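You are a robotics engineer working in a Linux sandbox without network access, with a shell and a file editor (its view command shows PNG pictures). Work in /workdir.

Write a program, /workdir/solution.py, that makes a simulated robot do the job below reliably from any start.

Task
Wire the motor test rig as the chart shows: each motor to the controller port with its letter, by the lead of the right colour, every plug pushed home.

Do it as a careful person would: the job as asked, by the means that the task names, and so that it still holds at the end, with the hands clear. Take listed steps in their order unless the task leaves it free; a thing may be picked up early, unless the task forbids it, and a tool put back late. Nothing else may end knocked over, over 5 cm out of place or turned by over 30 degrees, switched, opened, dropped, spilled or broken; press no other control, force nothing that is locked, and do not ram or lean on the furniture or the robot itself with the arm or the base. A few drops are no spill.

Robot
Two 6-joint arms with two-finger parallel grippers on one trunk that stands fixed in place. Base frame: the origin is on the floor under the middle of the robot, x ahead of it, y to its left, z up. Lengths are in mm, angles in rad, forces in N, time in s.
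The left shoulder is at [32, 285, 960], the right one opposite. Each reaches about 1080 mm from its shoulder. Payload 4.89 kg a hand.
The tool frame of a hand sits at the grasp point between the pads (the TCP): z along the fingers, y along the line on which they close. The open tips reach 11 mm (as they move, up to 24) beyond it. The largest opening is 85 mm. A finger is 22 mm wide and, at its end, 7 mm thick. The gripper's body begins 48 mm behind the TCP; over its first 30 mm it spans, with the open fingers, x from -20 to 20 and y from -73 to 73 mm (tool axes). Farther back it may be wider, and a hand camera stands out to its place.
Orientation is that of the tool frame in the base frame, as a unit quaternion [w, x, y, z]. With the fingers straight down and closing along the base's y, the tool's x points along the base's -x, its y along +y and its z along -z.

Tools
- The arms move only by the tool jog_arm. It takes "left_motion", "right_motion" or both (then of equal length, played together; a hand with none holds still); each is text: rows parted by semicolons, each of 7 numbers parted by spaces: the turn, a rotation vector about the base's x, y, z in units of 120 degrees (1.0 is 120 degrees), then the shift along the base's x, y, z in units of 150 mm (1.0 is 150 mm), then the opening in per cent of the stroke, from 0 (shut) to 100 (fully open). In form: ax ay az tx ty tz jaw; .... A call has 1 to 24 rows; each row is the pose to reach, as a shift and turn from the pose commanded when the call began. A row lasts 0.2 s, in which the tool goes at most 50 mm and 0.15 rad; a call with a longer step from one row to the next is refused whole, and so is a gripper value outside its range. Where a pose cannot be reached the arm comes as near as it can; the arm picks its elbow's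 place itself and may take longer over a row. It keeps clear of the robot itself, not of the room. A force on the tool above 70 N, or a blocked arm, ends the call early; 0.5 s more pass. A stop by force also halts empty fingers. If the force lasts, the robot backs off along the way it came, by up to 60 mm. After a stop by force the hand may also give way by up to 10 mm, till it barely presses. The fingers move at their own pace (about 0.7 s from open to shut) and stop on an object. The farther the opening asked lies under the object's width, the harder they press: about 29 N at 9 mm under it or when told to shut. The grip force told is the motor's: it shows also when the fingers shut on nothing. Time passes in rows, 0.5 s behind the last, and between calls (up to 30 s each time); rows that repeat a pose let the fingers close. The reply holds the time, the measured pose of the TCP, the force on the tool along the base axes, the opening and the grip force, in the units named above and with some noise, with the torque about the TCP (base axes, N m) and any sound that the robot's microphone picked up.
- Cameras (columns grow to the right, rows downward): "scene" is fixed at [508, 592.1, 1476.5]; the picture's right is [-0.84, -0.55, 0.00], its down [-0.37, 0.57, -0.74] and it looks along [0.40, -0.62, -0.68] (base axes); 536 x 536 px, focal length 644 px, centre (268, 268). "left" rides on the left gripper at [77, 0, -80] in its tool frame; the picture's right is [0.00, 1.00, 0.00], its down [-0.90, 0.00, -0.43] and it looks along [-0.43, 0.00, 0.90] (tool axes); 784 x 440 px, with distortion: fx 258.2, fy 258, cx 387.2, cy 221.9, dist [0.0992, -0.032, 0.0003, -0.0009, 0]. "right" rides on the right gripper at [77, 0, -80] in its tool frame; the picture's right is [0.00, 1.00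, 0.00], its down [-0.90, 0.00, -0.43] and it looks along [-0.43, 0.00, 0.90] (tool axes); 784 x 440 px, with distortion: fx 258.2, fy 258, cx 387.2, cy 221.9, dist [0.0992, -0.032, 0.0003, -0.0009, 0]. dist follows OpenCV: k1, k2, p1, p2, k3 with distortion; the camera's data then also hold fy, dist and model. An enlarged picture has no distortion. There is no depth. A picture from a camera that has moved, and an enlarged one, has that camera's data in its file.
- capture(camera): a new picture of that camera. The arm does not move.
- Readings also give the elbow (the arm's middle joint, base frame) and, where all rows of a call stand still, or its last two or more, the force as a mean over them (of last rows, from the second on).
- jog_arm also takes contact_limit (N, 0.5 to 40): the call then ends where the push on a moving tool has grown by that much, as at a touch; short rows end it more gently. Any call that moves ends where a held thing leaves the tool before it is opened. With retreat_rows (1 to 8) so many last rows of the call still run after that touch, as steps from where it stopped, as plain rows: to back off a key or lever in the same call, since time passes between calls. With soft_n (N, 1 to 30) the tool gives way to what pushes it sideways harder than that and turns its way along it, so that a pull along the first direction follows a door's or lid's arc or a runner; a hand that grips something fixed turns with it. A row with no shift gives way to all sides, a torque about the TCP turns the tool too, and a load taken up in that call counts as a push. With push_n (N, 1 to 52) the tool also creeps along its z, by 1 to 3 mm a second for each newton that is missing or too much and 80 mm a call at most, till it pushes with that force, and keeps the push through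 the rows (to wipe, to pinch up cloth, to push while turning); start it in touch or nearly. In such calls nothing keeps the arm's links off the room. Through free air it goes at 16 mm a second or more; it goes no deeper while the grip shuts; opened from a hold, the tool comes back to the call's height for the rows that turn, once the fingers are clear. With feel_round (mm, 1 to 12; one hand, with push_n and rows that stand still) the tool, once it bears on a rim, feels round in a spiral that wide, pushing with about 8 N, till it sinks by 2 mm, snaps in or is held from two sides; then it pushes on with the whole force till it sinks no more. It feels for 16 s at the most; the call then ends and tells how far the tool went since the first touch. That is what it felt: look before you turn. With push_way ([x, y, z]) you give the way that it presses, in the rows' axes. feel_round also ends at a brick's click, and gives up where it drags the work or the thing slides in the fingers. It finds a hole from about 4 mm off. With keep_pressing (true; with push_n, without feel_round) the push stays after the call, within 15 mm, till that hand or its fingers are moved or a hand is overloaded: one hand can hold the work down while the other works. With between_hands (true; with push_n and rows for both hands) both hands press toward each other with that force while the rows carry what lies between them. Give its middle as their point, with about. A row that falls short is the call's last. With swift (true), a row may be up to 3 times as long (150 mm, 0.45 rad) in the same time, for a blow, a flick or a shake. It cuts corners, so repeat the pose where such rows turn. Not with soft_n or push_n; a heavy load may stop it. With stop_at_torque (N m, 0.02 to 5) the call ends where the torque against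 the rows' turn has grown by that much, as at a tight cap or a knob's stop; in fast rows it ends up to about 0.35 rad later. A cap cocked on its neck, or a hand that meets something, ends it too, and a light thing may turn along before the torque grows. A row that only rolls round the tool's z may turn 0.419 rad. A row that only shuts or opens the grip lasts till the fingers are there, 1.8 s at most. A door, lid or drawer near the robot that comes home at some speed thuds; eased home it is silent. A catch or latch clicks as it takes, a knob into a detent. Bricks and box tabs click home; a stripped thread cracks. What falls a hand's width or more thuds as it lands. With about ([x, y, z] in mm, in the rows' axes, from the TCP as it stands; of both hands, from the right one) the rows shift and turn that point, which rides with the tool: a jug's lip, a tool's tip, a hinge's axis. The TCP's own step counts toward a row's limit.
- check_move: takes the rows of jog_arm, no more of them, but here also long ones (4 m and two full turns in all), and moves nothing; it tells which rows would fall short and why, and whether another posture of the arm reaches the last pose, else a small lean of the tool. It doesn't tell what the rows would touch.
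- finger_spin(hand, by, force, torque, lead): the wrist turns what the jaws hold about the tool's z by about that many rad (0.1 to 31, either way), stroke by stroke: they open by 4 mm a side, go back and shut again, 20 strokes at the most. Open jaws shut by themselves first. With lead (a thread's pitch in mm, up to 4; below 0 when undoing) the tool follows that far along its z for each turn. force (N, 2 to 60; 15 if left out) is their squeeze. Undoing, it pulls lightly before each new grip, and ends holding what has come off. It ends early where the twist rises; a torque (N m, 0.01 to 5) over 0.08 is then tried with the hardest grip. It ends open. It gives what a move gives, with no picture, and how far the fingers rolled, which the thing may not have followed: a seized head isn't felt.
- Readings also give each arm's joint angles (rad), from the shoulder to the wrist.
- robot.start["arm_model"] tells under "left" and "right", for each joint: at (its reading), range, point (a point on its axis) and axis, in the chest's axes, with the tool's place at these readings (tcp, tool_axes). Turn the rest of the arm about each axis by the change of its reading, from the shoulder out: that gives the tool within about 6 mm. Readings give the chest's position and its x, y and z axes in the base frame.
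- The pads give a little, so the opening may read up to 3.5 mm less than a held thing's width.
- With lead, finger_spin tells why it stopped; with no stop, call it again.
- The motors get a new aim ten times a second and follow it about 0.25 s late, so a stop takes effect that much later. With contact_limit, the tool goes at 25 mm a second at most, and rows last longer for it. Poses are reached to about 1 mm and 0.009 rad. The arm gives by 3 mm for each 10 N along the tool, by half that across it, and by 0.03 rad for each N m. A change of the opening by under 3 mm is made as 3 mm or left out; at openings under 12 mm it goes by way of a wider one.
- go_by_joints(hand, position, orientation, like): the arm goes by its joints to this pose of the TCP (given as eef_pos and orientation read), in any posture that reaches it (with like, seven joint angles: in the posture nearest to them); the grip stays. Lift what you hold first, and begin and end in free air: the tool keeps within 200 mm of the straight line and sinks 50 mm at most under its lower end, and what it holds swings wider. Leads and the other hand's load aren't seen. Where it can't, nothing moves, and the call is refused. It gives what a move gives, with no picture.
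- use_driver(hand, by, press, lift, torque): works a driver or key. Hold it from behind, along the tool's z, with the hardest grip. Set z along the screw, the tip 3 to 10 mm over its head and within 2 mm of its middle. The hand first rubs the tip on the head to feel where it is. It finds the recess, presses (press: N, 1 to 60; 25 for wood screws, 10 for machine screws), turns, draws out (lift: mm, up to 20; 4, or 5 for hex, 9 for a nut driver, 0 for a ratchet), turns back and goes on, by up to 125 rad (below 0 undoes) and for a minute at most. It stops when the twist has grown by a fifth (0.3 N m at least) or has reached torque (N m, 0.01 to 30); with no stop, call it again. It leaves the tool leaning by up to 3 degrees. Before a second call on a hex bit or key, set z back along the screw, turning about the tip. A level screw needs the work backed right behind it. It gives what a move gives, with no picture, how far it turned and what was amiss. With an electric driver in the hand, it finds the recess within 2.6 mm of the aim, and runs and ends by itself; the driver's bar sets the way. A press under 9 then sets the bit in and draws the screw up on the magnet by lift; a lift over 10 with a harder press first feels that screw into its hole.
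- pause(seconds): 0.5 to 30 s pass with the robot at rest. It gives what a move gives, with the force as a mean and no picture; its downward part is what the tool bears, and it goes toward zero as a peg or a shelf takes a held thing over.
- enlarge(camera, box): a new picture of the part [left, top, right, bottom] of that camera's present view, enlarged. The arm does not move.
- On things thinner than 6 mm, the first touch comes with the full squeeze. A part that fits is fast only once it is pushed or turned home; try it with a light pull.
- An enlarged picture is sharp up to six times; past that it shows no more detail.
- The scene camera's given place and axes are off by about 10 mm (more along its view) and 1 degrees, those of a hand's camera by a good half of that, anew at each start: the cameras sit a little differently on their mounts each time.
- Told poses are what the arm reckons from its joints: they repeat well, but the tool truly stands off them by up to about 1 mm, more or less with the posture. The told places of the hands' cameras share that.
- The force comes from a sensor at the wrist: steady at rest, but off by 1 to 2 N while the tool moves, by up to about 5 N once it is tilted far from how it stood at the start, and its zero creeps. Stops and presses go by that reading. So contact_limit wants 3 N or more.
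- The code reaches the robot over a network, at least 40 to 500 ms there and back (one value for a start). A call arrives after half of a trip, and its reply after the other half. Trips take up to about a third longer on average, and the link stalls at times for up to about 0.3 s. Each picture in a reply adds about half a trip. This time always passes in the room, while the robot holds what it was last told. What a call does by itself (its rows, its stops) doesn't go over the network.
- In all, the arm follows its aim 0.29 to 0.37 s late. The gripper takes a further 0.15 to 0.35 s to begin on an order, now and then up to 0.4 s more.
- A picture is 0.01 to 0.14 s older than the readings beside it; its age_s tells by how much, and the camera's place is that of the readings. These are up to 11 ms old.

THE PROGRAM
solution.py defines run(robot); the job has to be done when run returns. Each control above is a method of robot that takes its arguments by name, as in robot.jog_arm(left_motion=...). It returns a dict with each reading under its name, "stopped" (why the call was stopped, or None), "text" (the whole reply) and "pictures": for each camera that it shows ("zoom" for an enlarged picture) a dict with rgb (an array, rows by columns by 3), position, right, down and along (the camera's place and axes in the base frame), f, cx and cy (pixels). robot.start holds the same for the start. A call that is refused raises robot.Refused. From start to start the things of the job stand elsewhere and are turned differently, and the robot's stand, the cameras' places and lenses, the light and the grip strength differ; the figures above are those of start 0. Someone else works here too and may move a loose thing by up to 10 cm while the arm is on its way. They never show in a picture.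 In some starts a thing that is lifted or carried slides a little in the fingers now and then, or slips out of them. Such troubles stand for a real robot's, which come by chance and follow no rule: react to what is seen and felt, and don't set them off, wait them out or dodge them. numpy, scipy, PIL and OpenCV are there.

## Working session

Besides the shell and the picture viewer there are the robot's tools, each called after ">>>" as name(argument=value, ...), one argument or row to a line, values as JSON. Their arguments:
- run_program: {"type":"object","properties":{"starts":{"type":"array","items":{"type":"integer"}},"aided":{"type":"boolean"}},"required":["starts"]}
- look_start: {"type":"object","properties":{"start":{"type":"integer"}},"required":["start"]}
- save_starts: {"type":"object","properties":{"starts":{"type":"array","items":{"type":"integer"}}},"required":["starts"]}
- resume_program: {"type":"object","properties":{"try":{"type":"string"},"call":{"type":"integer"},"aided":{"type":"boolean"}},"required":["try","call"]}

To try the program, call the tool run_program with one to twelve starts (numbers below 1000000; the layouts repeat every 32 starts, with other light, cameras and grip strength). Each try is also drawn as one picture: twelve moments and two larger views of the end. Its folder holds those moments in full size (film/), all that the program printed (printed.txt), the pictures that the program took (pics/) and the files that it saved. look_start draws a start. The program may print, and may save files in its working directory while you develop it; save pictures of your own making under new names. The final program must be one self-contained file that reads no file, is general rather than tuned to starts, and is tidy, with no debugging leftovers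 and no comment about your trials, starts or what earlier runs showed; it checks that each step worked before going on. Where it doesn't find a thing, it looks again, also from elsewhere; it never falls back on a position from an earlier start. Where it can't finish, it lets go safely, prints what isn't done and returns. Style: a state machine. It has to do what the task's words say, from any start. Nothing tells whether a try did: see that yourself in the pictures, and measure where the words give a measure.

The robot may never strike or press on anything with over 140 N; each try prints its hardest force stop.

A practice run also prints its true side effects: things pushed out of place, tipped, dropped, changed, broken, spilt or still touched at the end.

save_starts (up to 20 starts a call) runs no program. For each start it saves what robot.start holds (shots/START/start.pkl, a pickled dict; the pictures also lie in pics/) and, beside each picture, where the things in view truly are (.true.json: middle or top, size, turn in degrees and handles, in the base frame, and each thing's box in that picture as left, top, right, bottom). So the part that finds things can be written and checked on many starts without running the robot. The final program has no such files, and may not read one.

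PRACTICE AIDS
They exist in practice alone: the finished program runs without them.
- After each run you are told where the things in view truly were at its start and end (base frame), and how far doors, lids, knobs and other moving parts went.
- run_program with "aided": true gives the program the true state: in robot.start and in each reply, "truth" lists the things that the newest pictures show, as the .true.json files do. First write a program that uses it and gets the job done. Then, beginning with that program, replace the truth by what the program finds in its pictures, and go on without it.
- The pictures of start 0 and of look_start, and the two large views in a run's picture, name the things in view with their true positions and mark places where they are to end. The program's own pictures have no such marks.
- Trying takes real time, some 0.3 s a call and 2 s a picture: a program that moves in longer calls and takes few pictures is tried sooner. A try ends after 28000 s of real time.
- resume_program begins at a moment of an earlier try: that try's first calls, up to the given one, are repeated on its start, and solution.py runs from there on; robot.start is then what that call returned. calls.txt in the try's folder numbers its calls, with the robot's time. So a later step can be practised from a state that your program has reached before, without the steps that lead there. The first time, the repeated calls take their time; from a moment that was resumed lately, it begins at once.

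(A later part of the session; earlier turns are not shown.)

```bash
cd /workdir && cat src/h_job.py
```

```text
# ---------------------------------------------------------------- the job

CORD_OPENING = 15.0


def first_of(options, allowed):
    """The cheapest of some (cost, choice) pairs that is allowed."""
    for _, choice in sorted(options, key=lambda option: option[0]):
        if allowed(choice):
            return choice
    raise Setback("the arms have no pose for this step")


class Job:
    """The state machine. Each state is a method that returns the next one."""

    def __init__(self, robot):
        self.hands = Hands(robot)
        self.room = None
        self.wiring = {}    # colour: (index of its port, index of its motor) in SOCKETS
        self.seen_at = {}   # colour: where that lead last lay
        self.todo = []
        self.filled = []
        self.colour = None
        self.held = {}      # hand: the pose of the plug in its fingers, in the tool's frame

    @property
    def rig(self):
        return self.room.rig

    @property
    def yaw(self):
        return azimuth(self.rig.R[:, 0])

    # ------------------------------------------------------------ survey

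    def find_rig(self):
        hands = self.hands
        for x, y, z, lean in ((620, 250, 1030, 20), (540, 250, 1080, 16), (660, 330, 1080, 24), (640, 130, 1080, 20),
                              (560, 470, 1080, 20)):
            hands.move("left", Pose([x, y, z], leaning(0, lean * DEG)), rest=2)
            view = hands.look("left", np.array([x + 170, y, BENCH_HEIGHT + 50]), 640)
            rig = spot_rig(view)
            if rig is not None:
                self.room = Room(hands, rig)
                return self.measure_rig
        raise Setback("could not find the rig")

    def measure_rig(self):
        hands, room = self.hands, self.room
        middle = self.rig.to_world([30, 0, 56])
        views = [("left", room.look_from("left", middle, self.yaw + toward * DEG, lean * DEG, distance, 330, 0))
                 for toward, lean, distance in ((0, 20, 240), (55, 5, 220), (-55, 5, 220), (-90, 20, 230), (0, 35, 300))]
        room.travel("left", room.home("left").shifted(100 * Y))
        views += [("right", room.look_from("right", middle, toward * DEG, lean * DEG, distance, 340, 5 * DEG))
                  for toward, lean, distance in ((55, 22, 330), (20, 25, 380))]
        room.travel("right", room.home("right"))
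        room.rig, hands.mount = calibrate(views, self.rig)
        for hand in HANDS:
            hands.white[hand] = hands.white[hand] / WHITE * socket_white([v for h, v in views if h == hand], self.rig)
        self.letters = read_rig([view for _, view in views], self.rig)
        return self.study_chart

    def study_chart(self):
        for toward, lean, distance, aside in ((0, 62, 470, -70), (-10, 50, 560, -70), (10, 62, 560, 60), (-20, 62, 560, -200)):
            view = self.room.look_from("left", self.rig.p + [260, aside, 180], toward * DEG, lean * DEG, distance, 760, 12 * DEG)
            try:
                colours, self.room.chart = read_chart(view)
            except Setback:
                continue
            ports, motors = self.letters
            self.wiring = {c: (ports.index(letter), 5 + motors.index(letter)) for letter, c in colours.items()}
            self.todo = sorted(self.wiring, key=lambda c: -self.wiring[c][1])
            self.room.travel("left", self.room.home("left"))
            return self.choose_lead
        raise Setback("could not read the chart")

    # ------------------------------------------------------------ off the bench

    def bench_map(self, centre, distance):
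        centre = np.r_[centre[:2], self.rig.p[2]]
        toward = 0.6 * azimuth(centre - SHOULDER)
        view = self.room.look_from("right", centre, toward, 4 * DEG, distance, 1.8 * distance, 14 * DEG)
        return BenchMap(view, centre, self.rig)

    def find_lead(self, colour):
        """A bench map that shows the lead well, and the lead in it."""
        places = [(self.seen_at[colour], 330)] if colour in self.seen_at else []
        places += [(self.rig.p + [x, y, 0], 440) for x, y in ((60, -290), (60, -480), (150, -400), (-30, -330),
                                                             (60, -700), (-40, -60), (150, -100))]
        for centre, distance in places:
            for _ in range(3):
                bench = self.bench_map(centre, distance)
                leads = {c: bench.lead(c) for c in self.todo}
                self.seen_at.update({c: lead.spots.mean(0) for c, lead in leads.items() if lead})
                lead = leads[colour]
                if lead is None:
                    break
                if lead.score > 130 or norm((self.seen_at[colour] - centre)[:2]) < 35:
                    return bench, leads
                centre, distance = self.seen_at[colour], 330
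        raise Setback(f"could not find the {colour} lead")

    def choose_lead(self):
        """Take the next lead in the order of the motors, unless another one lies across it."""
        self.hands.opening["right"] = STROKE
        colour, passed = self.todo[0], []
        while True:
            self.bench, leads = self.find_lead(colour)
            passed.append(colour)
            above = [c for c in self.todo if c in leads[colour].under and c not in passed]
            if not above:
                self.colour, self.lead = colour, leads[colour]
                return self.pick_cord
            colour = above[0]

    def cord_grip(self, spot, course, lean):
        """The tool pose with the fingers' lowest corners on the bench beside a cord."""
        R = leaning(course, lean)
        return Pose(np.r_[spot[:2], self.rig.p[2]] - R @ [11 * np.sign(lean), 0, TIP]
                    - 3 * np.sign(lean) * heading(course), R)

    def plan_pick(self, bench, lead, near=None):
        options = []
        for spot, course, straight, length in list(zip(*lead[:4]))[::3]:
            if spot[0] > bench.edge + 18 and length > 18 and (near is None or norm(spot - near) < 14):
                cost = (900 * bench.crowding(spot, course) + 120 * (1 - straight) + max(0, length - 70)
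                        + max(0, length - 110) + 2 * max(0, 40 - length) + 12 * abs(wrap(course - 0.3)))
                options += [(cost + 2.2 * abs(lean), spot, course, lean) for lean in (0, 10, 20, 30, 38, -10, -20, -30)]
        for cost, spot, course, lean in sorted(options, key=lambda o: o[0]):
            pose = self.cord_grip(spot, course, lean * DEG)
            if min(ease("right", pose), ease("right", pose.shifted(45 * Z))) > 0.05:
                if self.room.clearance("right", pose.shifted(4 * Z), CORD_OPENING) > 2.5:
                    return spot, pose
        raise Setback(f"there is no place to take the {self.colour} lead")

    def pick_cord(self):
        hands, room = self.hands, self.room
        spot, pose = self.plan_pick(self.bench, self.lead)
        hands.opening["right"] = CORD_OPENING
        room.travel("right", pose.shifted(45 * Z), rest=2)
        view = hands.look("right", spot, 160)
        across = pose.R[:, 1]
        strip = lead_map(view.sample(sheet(spot, across, cross(Z, across), 80, 80, 1.0)), self.colour, 1.0)
        profile = strip[35:46, 32:49].mean(0)
        if profile.max() < 0.35:
            raise Setback(f"the {self.colour} lead is no longer where it was")
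        weights = profile ** 2 * (np.abs(np.arange(17) - profile.argmax()) < 4)
        pose = pose.shifted(across * (weights @ np.arange(-8, 9) / weights.sum()))
        hands.move("right", pose.shifted(11 * Z), speed=90.0)
        if not hands.feel("right", pose.shifted(-8 * Z)):
            raise Setback("the fingers did not meet the bench")
        height = hands.aim["right"].p[2] - pose.p[2]
        print("touch", height, weights @ np.arange(-8, 9) / weights.sum(), "lean", math.acos(-pose.R[2, 2]) / DEG, hands.force("right"))
        hands.move("right", hands.aim["right"].shifted(0.7 * Z))
        gap = hands.jaws("right", 0.0)
        print("gap", gap, hands.force("right"))
        hands.move("right", hands.aim["right"].shifted(45 * Z), speed=90.0)
        if not 1.2 < hands.gap("right") < 5.5:
            raise Setback(f"the fingers missed the {self.colour} cord")
        return self.lift_lead

    def lift_lead(self):
        room, rig = self.room, self.rig
        options = [(lean + 0.2 * abs(y + 50) + 0.3 * (50 - x),
                    Pose([rig.p[0] + x, y, rig.p[2] + 370], leaning(35 * DEG, lean * DEG)))
                   for lean in (25, 35, 45) for x in (50, 25) for y in (-50, -90, -130)]
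        room.travel("right", first_of(options, lambda pose: ease("right", pose) > 0.15), speed=120.0)
        return self.take_first

    # ------------------------------------------------------------ from hand to hand

    def sight_plug(self, hand, expected, viewpoints, distance, reach, pinched=False):
        """Find a plug that the other hand holds up, from two viewpoints (azimuth, lean) or more."""
        middle = expected.to_world(PLUG_MIDDLE)
        top = max(self.hands.aim[HANDS[hand == "left"]].p[2] - middle[2], 120)
        cord = np.array([[*(middle + Z * height), 25 + 0.2 * height] for height in np.arange(0, top, 30)])
        sightings = []
        for n, (toward, lean) in enumerate(np.radians(viewpoints)):
            wide = n > 2
            view = self.room.look_from(hand, middle, toward, lean, distance + 60 * wide,
                                       460 if wide else 110 + 3.5 * reach, 8 * DEG, cord)
            sightings.append(Sighting(view, self.colour, middle, pinched))
            for other in sightings[-2::-1][:2]:
                fit, merit = find_plug([other, sightings[-1]], expected, reach if n < 2 else 100)
                print("plug fit", merit, fit and (fit.agreement, fit.slips.ravel()))
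                if merit > 1.1:
                    return fit, [other, sightings[-1]]
        raise Setback(f"could not find the {self.colour} plug")

    def grasp_plug(self, hand, fit, sightings, grips, width):
        """Close a hand on a plug by the first of these grips that is free."""
        hands, room, plug = self.hands, self.room, fit.plug
        hands.opening[hand] = width + 20
        other = room.other_arm(hand)
        grip = first_of(enumerate(grips), lambda grip: all(
            ease(hand, pose) > 0.05 and room.clearance(hand, pose, other=other) > 0
            for pose in (plug @ grip, (plug @ grip).backed(50))))
        cord = np.array([[*plug.to_world([0, 0, -d]), 8] for d in (0, 15, 35, 55)])
        room.travel(hand, (plug @ grip).backed(50), cord, rest=2)
        close = Sighting(hands.look(hand, plug.to_world(PLUG_MIDDLE), 60), self.colour, plug.p, sightings[0].pinched)
        before = plug
        plug, slips, agreement = fit_plug(sightings + [close], plug, (2.5, 1.5, 1.0, 0.7), True, slips=fit.slips)
        print("close fit", agreement, plug.p - before.p, turn_between(before.R, plug.R) / DEG, slips.ravel(), desc(plug), close.fill(plug, slips[2]))
        if close.fill(plug, slips[2]) < 0.2:
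            raise Setback("the plug is not where it was seen")
        hands.settle(hand, plug @ grip)
        self.held[hand] = hands.measured(hand).inverse() @ plug
        print("force", hands.force(hand), hands.measured(hand).p - (plug @ grip).p)
        gap = hands.jaws(hand, 0.0)
        print("gap", gap)
        self.check_held(hand)
        if not width - 3.5 < gap < width + 1.2:
            raise Setback(f"the fingers did not close squarely on the {self.colour} plug")

    def check_held(self, hand):
        """Look at the plug between the fingers and bring its place in the hand up to date."""
        hands = self.hands
        plug = hands.measured(hand) @ self.held[hand]
        view = hands.look(hand, plug.p, 60)
        view.clear[:] = 1
        sighting = Sighting(view, self.colour, plug.p)
        plug, _, agreement = fit_plug([sighting], plug, (2.5, 1.5, 1.0, 0.7), True, (0.05, 0.05, 0.05, 20, 20, 20))
        held = hands.measured(hand).inverse() @ plug
        print("held", agreement, (held.p - self.held[hand].p) @ held.R, turn_between(self.held[hand].R, held.R) @ held.R / DEG)

    def take_first(self):
        """The left hand takes the hanging plug by its narrow faces."""
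        self.hands.opening["left"] = 60.0
        top = self.hands.aim["right"]
        ahead = heading(azimuth(-top.R[:, 0]))
        expected = Pose(top.p - 230 * Z, axes(0.2 * ahead - Z, -ahead))
        fit, sightings = self.sight_plug("left", expected, [(-75, 32), (-15, 30), (-50, 25), (-100, 30), (10, 20)], 270, 36)
        print("A", desc(fit.plug.shifted(-top.p)))
        self.grasp_plug("left", fit, sightings, [plug_grip(36 * DEG, Y)], PLUG_WIDE)
        return self.let_hang

    def let_hang(self):
        """The right hand lets go, and the left one holds the lead out with the other plug hanging."""
        hands, room, rig = self.hands, self.room, self.rig
        options = [(lean + 0.3 * abs(x) + 0.1 * abs(y - aside), Pose([rig.p[0] + x, y, rig.p[2] + 398], leaning(-88 * DEG, lean * DEG)))
                   for aside in [min(rig.p[1] - 190, 80)] for lean in (4, 12, 20, 28) for x in (10, -10, -30, -50)
                   for y in aside + np.array([0, 30, 60])]
        hang = first_of(options, lambda pose: ease("left", pose) > 0.12)
        if hands.opening["right"] == 0:
            options = [(abs(lean - 25) + abs(toward + 88), Pose(hang.p + 175 * heading(toward * DEG) - 90 * Z, leaning(60 * DEG, lean * DEG)))
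                       for lean in (25, 35, 45) for toward in (-88, -100)]
            room.together(hang, first_of(options, lambda pose: room.pair_clearance(hang, pose) > 10), speed=120.0)
            hands.jaws("right", 45.0)
            hands.move("right", hands.aim["right"].shifted([-20, -60, 40]))
        else:
            room.travel("left", hang, speed=120.0)
        return self.pinch_second

    def pinch_second(self):
        """The right hand takes the hanging plug by its nose, and leaves the body free for the left one."""
        hands, top = self.hands, self.hands.aim["left"]
        ahead = heading(azimuth(-top.R[:, 0]))
        expected = Pose(top.p + 65 * ahead - 262 * Z, axes(-Z, X))
        hands.opening["right"] = 60.0
        fit, sightings = self.sight_plug("right", expected, [(75, 40), (20, 40), (50, 30), (0, 30), (95, 40)], 320, 45)
        print("B", desc(fit.plug.shifted(-top.p)))
        self.grasp_plug("right", fit, sightings, [nose_grip(Y), nose_grip(-Y)], PLUG_WIDE)
        return self.plug_motor

    # ------------------------------------------------------------ into the sockets

    def seat(self, socket, height=0.0):
        """The left tool's pose with its plug so high over a socket: by ports from the front, by motors from the left."""
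        poses = [self.rig @ Pose(SOCKETS[socket] + height * Z, axes(-Z, side * X)) @ self.held["left"].inverse() for side in (-1, 1)]
        return max(poses, key=lambda pose: pose.R[:, 2] @ self.rig.R @ (X if socket < 5 else -Y))

    def offer_pose(self, left_poses):
        """Where the right hand holds the second plug, ahead of the rig, while the left hand is at the motor."""
        port, motor = self.wiring[self.colour]
        held, room = self.held["right"], self.room
        options = []
        for ahead, aside, toward, lean in itertools.product((-70, -90), (-110, -140, -80), (80, 90, 70), (72, 80, 88)):
            R = leaning(toward * DEG, lean * DEG)
            plug = Pose(self.rig.to_world([ahead, SOCKETS[motor, 1] + aside, 105]), R @ held.R)
            options.append((abs(ahead + 70) + abs(aside + 110) + abs(toward - 80) + lean, plug @ held.inverse()))

        def allowed(pose):
            plug = pose @ held
            take = plug @ plug_grip(48 * DEG, -X * np.sign(plug.R[0, 0]))
            return (all(room.pair_clearance(left, pose.shifted(rise * Z)) > 8 for left, rise in left_poses)
                    and all(ease("left", p) > 0.08 and room.clearance("left", p, 30) > 10 for p in (take, take.backed(50))))

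        return first_of(options, allowed)

    def check_rig(self, socket):
        """Look at the rig from where the left hand is. Returns whether the socket's slot is in plain view."""
        view = self.hands.look("left", self.rig.to_world(SOCKETS[socket]), 300)
        rig, seen = track_rig(view, self.rig, [k for k in range(10) if k not in self.filled])
        print("rig", rig.p - self.rig.p, (azimuth(rig.R[:, 0]) - self.yaw) / DEG, np.array(seen))
        self.room.rig = rig
        return socket in seen

    def push_home(self, socket):
        hands = self.hands
        self.check_held("left")
        hands.settle("left", self.seat(socket, BLADE + 3))
        print("before", hands.force("left"))
        hands.play({"left": [hands.aim["left"]] * 3}, push_n=35, push_way=[0, 0, -1], feel_round=5)
        off = self.rig.to_local((hands.measured("left") @ self.held["left"]).p) - SOCKETS[socket]
        print("pushed", off, hands.force("left"), [l[:70] for l in hands.reply["text"].split("\n") if not l.startswith(("left", "right", "chest", "clock"))])
        if "snap" not in hands.reply["text"]:
            raise Setback("the plug did not snap home")
        self.filled.append(socket)

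    def let_go(self, socket, width, way):
        hands = self.hands
        hands.jaws("left", width + 11)
        touched = hands.feel("left", hands.aim["left"].shifted(45 * way), 4.0)
        print("backed", touched, hands.force("left"))
        hands.look("left", self.rig.to_world(SOCKETS[socket] + 5 * Z), 70)

    def plug_motor(self):
        hands, room = self.hands, self.room
        motor = self.wiring[self.colour][1]
        high = first_of(enumerate(self.seat(motor, 130).shifted(-back * X) for back in (0, 20, 40, 60)),
                        lambda pose: ease("left", pose) > 0.1)
        right = self.offer_pose([(high, 50), (self.seat(motor, 25), 0)])
        room.together(high, right.shifted(50 * Z), speed=120.0, rest=2)
        print(self.check_rig(motor))
        right = self.offer_pose([(self.seat(motor, 25), 0)])
        room.together(self.seat(motor, 25), right, speed=80.0, rest=1)
        self.push_home(motor)
        way = unit(Z - hands.aim["left"].R[:, 2])
        self.let_go(motor, PLUG_WIDE, way)
        hands.move("left", hands.aim["left"].shifted(120 * way), speed=80.0)
        return self.take_second

    def take_second(self):
        """The left hand takes the plug that the right one offers by its broad faces."""
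        hands, room = self.hands, self.room
        hands.opening["left"] = 45.0
        hands.move("left", hands.aim["left"].shifted(-200 * X))
        expected = hands.measured("right") @ self.held["right"]
        fit, sightings = self.sight_plug("left", expected, [(-70, 36), (-10, 36), (-45, 25), (-90, 30), (10, 20)], 250, 12, True)
        print("B2", desc(fit.plug), fit.plug.p - expected.p, turn_between(expected.R, fit.plug.R) / DEG)
        side = -X * np.sign(fit.plug.R[0, 0])
        self.grasp_plug("left", fit, sightings, [plug_grip(48 * DEG, side)], PLUG_THIN)
        hands.jaws("right", 28.0)
        hands.move("right", hands.aim["right"].backed(70), speed=100.0)
        room.travel("right", room.home("right"))
        return self.plug_port

    def plug_port(self):
        hands, room = self.hands, self.room
        port = self.wiring[self.colour][0]
        high = self.seat(port, 60)
        hands.move("left", high.turned(self.rig.R[:, 1] * 20 * DEG, high.p).shifted(-60 * X), speed=100.0, rest=2)
        print(self.check_rig(port))
        hands.move("left", self.seat(port, 25), speed=80.0, rest=1)
        self.push_home(port)
        self.let_go(port, PLUG_THIN, -hands.aim["left"].R[:, 2])
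        hands.move("left", hands.aim["left"].backed(100), speed=80.0)
        print("out", hands.force("left"))
        room.look_from("left", self.rig.to_world([30, 0, 110]), self.yaw, 40 * DEG, 400, 520)
        room.travel("left", room.home("left"))
        room.look_from("right", self.rig.to_world([30, 0, 110]), self.yaw + 80 * DEG, 50 * DEG, 480, 450)
        self.todo.remove(self.colour)
        return self.choose_lead if self.todo else None


def run(robot):
    job = Job(robot)
    state = job.find_rig
    while state is not None:
        state = state()
```

```bash
cd /workdir && cat src/e_room.py src/f_plug.py
```

```text
# ---------------------------------------------------------------- keeping clear

class Room:
    """What the arms must keep clear of: the bench, the rig, the chart and each other."""

    def __init__(self, hands, rig):
        self.hands, self.rig, self.chart = hands, rig, None

    def boxes(self):
        rig = self.rig
        out = [(rig @ Pose(middle, np.eye(3)), half) for middle, half in RIG_BOXES]
        out.append((Pose([rig.p[0] + 360, 0, rig.p[2] - 25], np.eye(3)), (500, 1500, 25)))
        if self.chart is None:
            out.append((Pose(rig.p + [350, -80, 170], np.eye(3)), (150, 260, 170)))
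        else:
            out.append((self.chart @ Pose([0, -37, 0], np.eye(3)), (212, 152, 5)))
            out.append((Pose(np.r_[self.chart.p[:2] + [60, 0], rig.p[2] + 40], np.eye(3)), (110, 212, 40)))
        return out

    def clearance(self, hand, pose, gap=None, other=None, first=0):
        """Least distance of an arm (from its first ball on) to the room and to the other arm's balls."""
        balls = arm_balls(hand, pose, self.hands.opening[hand] if gap is None else gap)
        if balls is None:
            return -100.0
        room = min(room_to_box(balls[first:], frame, half) for frame, half in self.boxes())
        return room if other is None else min(room, room_between(balls, other))

    def other_arm(self, hand):
        other = HANDS[hand == "left"]
        return arm_balls(other, self.hands.aim[other], self.hands.opening[other], self.hands.joints(other))

    def way_clearance(self, hand, stops, extra):
        other, least = np.vstack([self.other_arm(hand), extra]), np.inf
        q = self.hands.joints(hand)
        for start, goal in zip(stops, stops[1:]):
            if joints_for(hand, goal) is None:
                return -100.0
            way = route(hand, start, goal, q)
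            q = joints_for(hand, goal)
            least = min([least] + [self.clearance(hand, way(s), other=other) for s in np.linspace(0, 1, 11)[1:]])
        return least

    def travel(self, hand, goal, avoid=np.zeros((0, 4)), **options):
        """Move one hand to a goal, by a detour if the straight way comes too near to something."""
        start = self.hands.aim[hand]
        other = np.vstack([self.other_arm(hand), avoid])
        wanted = min(25.0, self.clearance(hand, goal, other=other) - 3,
                     max(self.clearance(hand, start, other=other) - 3, 2.0))
        middle = start.toward(goal, 0.5)
        outward = Y if hand == "left" else -Y
        detours = [[], [goal.backed(70)], [start.backed(70)], [start.backed(70), goal.backed(70)]]
        detours += [[middle.shifted(v)] for v in (100 * Z, -120 * X, 100 * Z - 120 * X, 150 * outward - 80 * X)]
        detours += [[start.shifted(v), goal.shifted(v)] for v in (100 * Z - 60 * X, -150 * X)]
        detours += [[start.backed(70), self.home(hand), goal.backed(70)], [self.home(hand)]]
        best, most = None, 0.0
        for detour in detours:
            clear = self.way_clearance(hand, [start] + detour + [goal], avoid)
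            if clear > most:
                best, most = detour, clear
            if best is not None and most >= wanted:
                break
        if best is None:
            raise Setback(f"the {hand} arm has no free way")
        for stop in best:
            self.hands.move(hand, stop, speed=options.get("speed", 220.0))
        self.hands.move(hand, goal, **options)

    def pair_clearance(self, left, right):
        """Least distance of both arms to the room and to each other at these two poses."""
        if min(ease("left", left), ease("right", right)) < 0.03:
            return -100.0
        balls = arm_balls("right", right, self.hands.opening["right"])
        return min(self.clearance("left", left, other=balls), self.clearance("right", right))

    def together(self, left, right, **options):
        """Move both hands at once, over a raised middle if the straight ways come too near to something."""
        hands = self.hands
        start = (hands.aim["left"], hands.aim["right"])
        wanted = min(15.0, self.pair_clearance(left, right) - 3, max(self.pair_clearance(*start) - 3, 2.0))
        middle = [a.toward(b, 0.5) for a, b in zip(start, (left, right))]
        best, most = None, 0.0
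        for shifts in ([], [(-60 * X, -60 * X)], [(50 * Z - 50 * X,) * 2], [(-40 * X, -40 * X - 50 * Y)], [(-130 * X,) * 2]):
            stops = [start] + [[p.shifted(v) for p, v in zip(middle, pair)] for pair in shifts] + [(left, right)]
            clear = min(self.pair_clearance(a[0].toward(b[0], s), a[1].toward(b[1], s))
                        for a, b in zip(stops, stops[1:]) for s in np.linspace(0, 1, 9)[1:])
            if clear > most:
                best, most = stops[1:], clear
            if best is not None and most >= wanted:
                break
        if best is None:
            raise Setback("the two arms have no free way")
        for stop in best:
            hands.go(*stop, **options)

    def home(self, hand):
        if hand == "left":
            return Pose([self.rig.p[0] - 200, 400, self.rig.p[2] + 290], leaning(0, 20 * DEG))
        return Pose([self.rig.p[0] - 200, -300, self.rig.p[2] + 290], leaning(0.2, 20 * DEG))

    def look_from(self, hand, target, toward, lean, distance, width, above=12 * DEG, avoid=np.zeros((0, 4))):
        """A picture of a target from the free viewpoint that is most like the one asked for."""
        other = np.vstack([self.other_arm(hand), avoid])
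        changes = itertools.product((0, 8, -8, 16, -16, 24, 34), (0, 12, -12, 25, -25, 40, -40), (0, 30, 70, 130))
        for tilt, swing, back in sorted(changes, key=lambda c: abs(c[0]) + abs(c[1]) + 0.3 * c[2]):
            pose = viewpoint(target, toward + swing * DEG, lean + tilt * DEG, distance + back, above)
            if ease(hand, pose) > 0.06 and self.clearance(hand, pose, other=other) > 25:
                self.travel(hand, pose, avoid, rest=2)
                return self.hands.look(hand, target, width)
        raise Setback(f"the {hand} camera has no free viewpoint")


# ---------------------------------------------------------------- plugs

# Plug frame: in the middle of the body's front face, z along the blade, x across the broad faces' width.
PLUG_WIDE, PLUG_THIN, PLUG_BODY, BLADE = 15.0, 10.0, 17.0, 7.0
PLUG_PARTS = [(np.array([0, 0, -PLUG_BODY / 2]), np.array([PLUG_WIDE, PLUG_THIN, PLUG_BODY]) / 2),
              (np.array([0, 0, BLADE / 2]), np.array([11.8, 4.8, BLADE]) / 2),
              (np.array([0, 0, -PLUG_BODY - 12]), np.array([2.6, 2.6, 12]))]
PINCH = 5.5  # so much of the body's front end is between the right fingers
PINCHING_FINGERS = [(np.array([side * 11.0, 0, 10 - PINCH]), np.array([3.6, 60, 12])) for side in (-1, 1)]
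BEVEL = 0.15
PLUG_MIDDLE = PLUG_PARTS[0][0]


def plug_edges():
    """Points on the edges of body and blade, with each edge's direction, its two faces' normals and its part."""
    rows = []
    for part, (middle, half) in enumerate(PLUG_PARTS[:2]):
        for along in range(3):
            first, second = np.eye(3)[(along + 1) % 3], np.eye(3)[(along + 2) % 3]
            for a, b in itertools.product((first, -first), (second, -second)):
                if part == 0 or (a + b)[2] >= 0:
                    rows += [(middle + (a + b) * (half - BEVEL) + t * np.eye(3)[along], np.eye(3)[along], a, b, [part] * 3)
                             for t in np.linspace(1.2 - half[along], half[along] - 1.2, int(half[along] * 1.2) + 1)]
    points, directions, first, second, part = np.array(rows).transpose(1, 0, 2)
    return points, directions, first, second, part[:, 0]


PLUG_EDGES = plug_edges()


def visible_edges(view, plug, pinched=False):
    """The plug's edge points in view, their outward normals in the picture, and which outline the body."""
    points, directions, first, second, part = PLUG_EDGES
    sight = plug.to_local(view.pose.p) - points
    sight /= np.linalg.norm(sight, axis=1, keepdims=True)
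    facing = np.column_stack([np.sum(first * sight, 1), np.sum(second * sight, 1)])
    outline = facing.min(1) < 0
    shown = np.where(outline, facing.max(1) > 0, facing.min(1) > 0.15)
    start = points + (BEVEL + 0.05) * (first + second)
    for middle, half in PLUG_PARTS + PINCHING_FINGERS * pinched:
        ends = (middle - start + np.array([-half, half])[:, None]) / (sight + 1e-9)
        enter, leave = ends.min(0).max(1), ends.max(0).min(1)
        shown &= (enter > leave) | (leave < 0)
        if half[2] > 10:
            shown &= enter > leave
    world = plug.to_world(points)
    shown &= view.shows(world)
    pixels = view.project(world[shown])
    along = view.project(plug.to_world(points + directions)[shown]) - pixels
    normals = along[:, ::-1] * [1, -1] / (np.linalg.norm(along, axis=1, keepdims=True) + 1e-9)
    outward = view.project(plug.to_world(points + first + second)[shown]) - pixels
    normals *= np.where(np.sum(normals * outward, 1, keepdims=True) < 0, -1, 1)
    return world[shown], pixels, normals, (outline & (part == 0))[shown]


class Sighting:
    """A picture, prepared for finding plugs of one colour near a point."""

    def __init__(self, view, colour, near, pinched=False):
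        self.view, self.scale, self.pinched = view, view.scale(near), pinched
        self.map = lead_map(view.rgb, colour, self.scale)
        self.tones = np.sqrt(blur(view.rgb, max(0.5, 0.12 * self.scale)) / WHITE + 0.01)

    def edge_offsets(self, plug, slip, reach, fine):
        """How far (mm) the picture's edges lie from the plug's, and how clear they are."""
        world, pixels, normals, outline = visible_edges(self.view, plug, self.pinched)
        if not fine:
            world, pixels, normals, outline = world[outline], pixels[outline], normals[outline], outline[outline]
        step, side = (0.125, 3) if fine else (0.5, 3)
        steps = np.arange(-round(reach / step) - side, round(reach / step) + side + 1) * step
        if not len(world):
            return world, normals, np.zeros(0), np.zeros(0)
        lines = pixels[:, None] + (slip + normals[:, None] * steps[:, None]) * self.scale

        def fall(profile):
            count = len(steps) - 2 * side
            return sum(profile[:, side - k:][:, :count] - profile[:, side + k:][:, :count]
                       for k in range(1, side + 1)) / side

        if fine:
            contrast = np.linalg.norm(fall(sample(self.tones, lines)), axis=2)
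            strength = contrast / (contrast.max(1, keepdims=True) + 0.03)
        else:
            strength = np.maximum(fall(sample(self.map, lines)), 0)
        offsets = steps[side:-side]
        strength = strength * np.exp(-0.5 * (offsets / reach) ** 2)
        best = strength.argmax(1)
        peak = np.maximum(strength - 0.7 * strength.max(1, keepdims=True), 0)
        peak *= np.abs(np.arange(len(offsets)) - best[:, None]) <= side
        return world, normals, peak @ offsets / (peak.sum(1) + 1e-9), strength.max(1)

    def fill(self, plug, slip=0.0):
        """How well the colour fills the plug's body and stops at its outline (0..1)."""
        _, pixels, normals, outline = visible_edges(self.view, plug, self.pinched)
        if outline.sum() < 6:
            return 0.0
        inside, outside = (sample(self.map, pixels[outline] + self.scale * (slip + d * normals[outline]))
                           for d in (-1.2, 1.5))
        return float(np.mean(inside) - np.mean(outside))

    def tail(self, plug, slip=0.0):
        """How well the colour shows where the cord leaves the plug (0..1)."""
        pixels = self.view.project(plug.to_world([(0, 0, -PLUG_BODY - d) for d in (4, 8, 12, 16)]))
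        return float(np.mean(sample(self.map, pixels + self.scale * slip)))


# A plug's pose; by how much (mm) each picture shows it aside of that; the share of its edges that were found.
Fit = collections.namedtuple("Fit", "plug slips agreement")


def fit_plug(sightings, plug, reaches, fine, firmness=(0.02,) * 6, slips=()):
    """Move a plug pose until its edges lie on the pictures'; firmness holds it to where it began.

    Each picture may slip a little as a whole, so that a swing or a camera's error does not twist the result.
    """
    start, agreement, count = plug, 0.0, len(sightings)
    slips = np.vstack([np.reshape(slips, (-1, 2)), np.zeros((count - len(slips), 2))])
    firmness = np.r_[firmness, np.full(2 * count, 0.4 if count > 1 else 1e3)]
    for reach in reaches:
        middle, rows, offsets, weights = plug.to_world(PLUG_MIDDLE), [], [], []
        for n, sighting in enumerate(sightings):
            world, normals, offset, strength = sighting.edge_offsets(plug, slips[n], reach, fine)
            camera = sighting.view.pose
            v = camera.to_local(world)
            push = np.column_stack([normals, -np.sum(normals * v[:, :2], 1) / v[:, 2]]) @ camera.R.T
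            push *= (sighting.view.f / sighting.scale / v[:, 2])[:, None]
            rows.append(np.hstack([push @ plug.R, np.cross(world - middle, push) @ plug.R / 10,
                                   np.kron(np.eye(count)[n], normals)]))
            offsets.append(offset)
            weights.append(strength ** 2)
        rows, offsets, weights = np.vstack(rows), np.concatenate(offsets), np.concatenate(weights)
        drift = np.r_[(middle - start.to_world(PLUG_MIDDLE)) @ plug.R, 10 * turn_between(start.R, plug.R) @ plug.R,
                      slips.ravel()]
        change = np.zeros(len(drift))
        for tolerance in (reach, reach / 2, reach / 4, reach / 4):
            trust = weights / (1 + ((offsets - rows @ change) / tolerance) ** 2)
            change = np.linalg.solve(rows.T * trust @ rows + np.diag(firmness + 0.03),
                                     rows.T * trust @ offsets - firmness * drift)
        plug = plug.turned(plug.R @ change[3:6] / 10, middle).shifted(plug.R @ change[:3])
        slips += change[6:].reshape(-1, 2)
        agreement = np.sum(np.sqrt(weights) * (np.abs(offsets - rows @ change) < 0.3)) / max(len(offsets), 1)
    return Fit(plug, slips, float(agreement))


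def find_plug(sightings, expected, reach):
    """The best fit for a plug that hangs within reach (mm) of the expected one, and its score."""
    steps = np.arange(-reach, reach + 1, 3.0)
    grid = expected.to_world(PLUG_MIDDLE) + np.stack(np.meshgrid(steps, steps, steps, indexing="ij"), -1)
    solids = [blur(cv2.erode(blur(s.map, 0.7 * s.scale), disc(2.8 * s.scale)), 1.5 * s.scale) * s.view.clear
              for s in sightings]
    score = np.prod([0.05 + s.view.sample(grid, solid) * s.view.shows(grid) for s, solid in zip(sightings, solids)], 0)
    peaks = np.argwhere((score == ndimage.maximum_filter(score, 7)) & (score > 0.25 ** len(sightings)))
    window = sheet(np.zeros(2), np.array([1, 0]), np.array([0, 1]), 17, 17, 1.0).reshape(-1, 2) + 0.5
    best = (0.0, None)
    for peak in sorted(map(tuple, peaks), key=lambda p: -score[p])[:4]:
        masses = [sample(solid, s.view.project(grid[peak]) + window * s.scale) ** 2 + 1e-6
                  for s, solid in zip(sightings, solids)]
        slips = [mass @ window / mass.sum() for mass in masses]
        tilts = [np.zeros(3), *(0.5 * RING[::2] @ expected.R.T)]
        poses = [turn(tilt) @ expected.R @ turn(Z * spin) for tilt in tilts for spin in np.arange(4) * math.pi / 4]
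        poses = [Pose(grid[peak] - R @ PLUG_MIDDLE, R) for R in poses]

        def looks(pose, slips):
            return np.mean([0.5 * s.fill(pose, d) + 0.3 * s.tail(pose, d) for s, d in zip(sightings, slips)])

        for pose in sorted(poses, key=lambda p: -looks(p, slips))[:8]:
            fit = fit_plug(sightings, pose, (5, 3, 2, 2), False, slips=slips)
            fit = fit_plug(sightings, fit.plug, (1.5, 1.0, 0.7), True, slips=fit.slips)
            merit = fit.agreement + looks(fit.plug, fit.slips) - 0.03 * max(0, np.abs(fit.slips).max() - 2)
            best = max(best, (merit, fit), key=lambda pair: pair[0])
    merit, fit = best
    if fit is not None and fit.plug.R[:, 0] @ expected.R[:, 0] < 0:
        fit = fit._replace(plug=fit.plug @ Pose(np.zeros(3), turn(Z * math.pi)))
    return fit, merit


def nose_grip(side):
    """The tool pose in the plug's frame that pinches the narrow faces' front end, coming from one side."""
    R = axes(-side, Z)
    return Pose((11 - PINCH) * Z - R @ [0, 0, TIP - 9], R)


def plug_grip(slant, side):
    """The tool pose in the plug's frame: slanted from the plug's axis toward one side, the camera by the blade."""
    R = axes(math.cos(slant) * Z - math.sin(slant) * side, Z)
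    return Pose(-3.0 * Z - R @ [11, 0, TIP], R)
```

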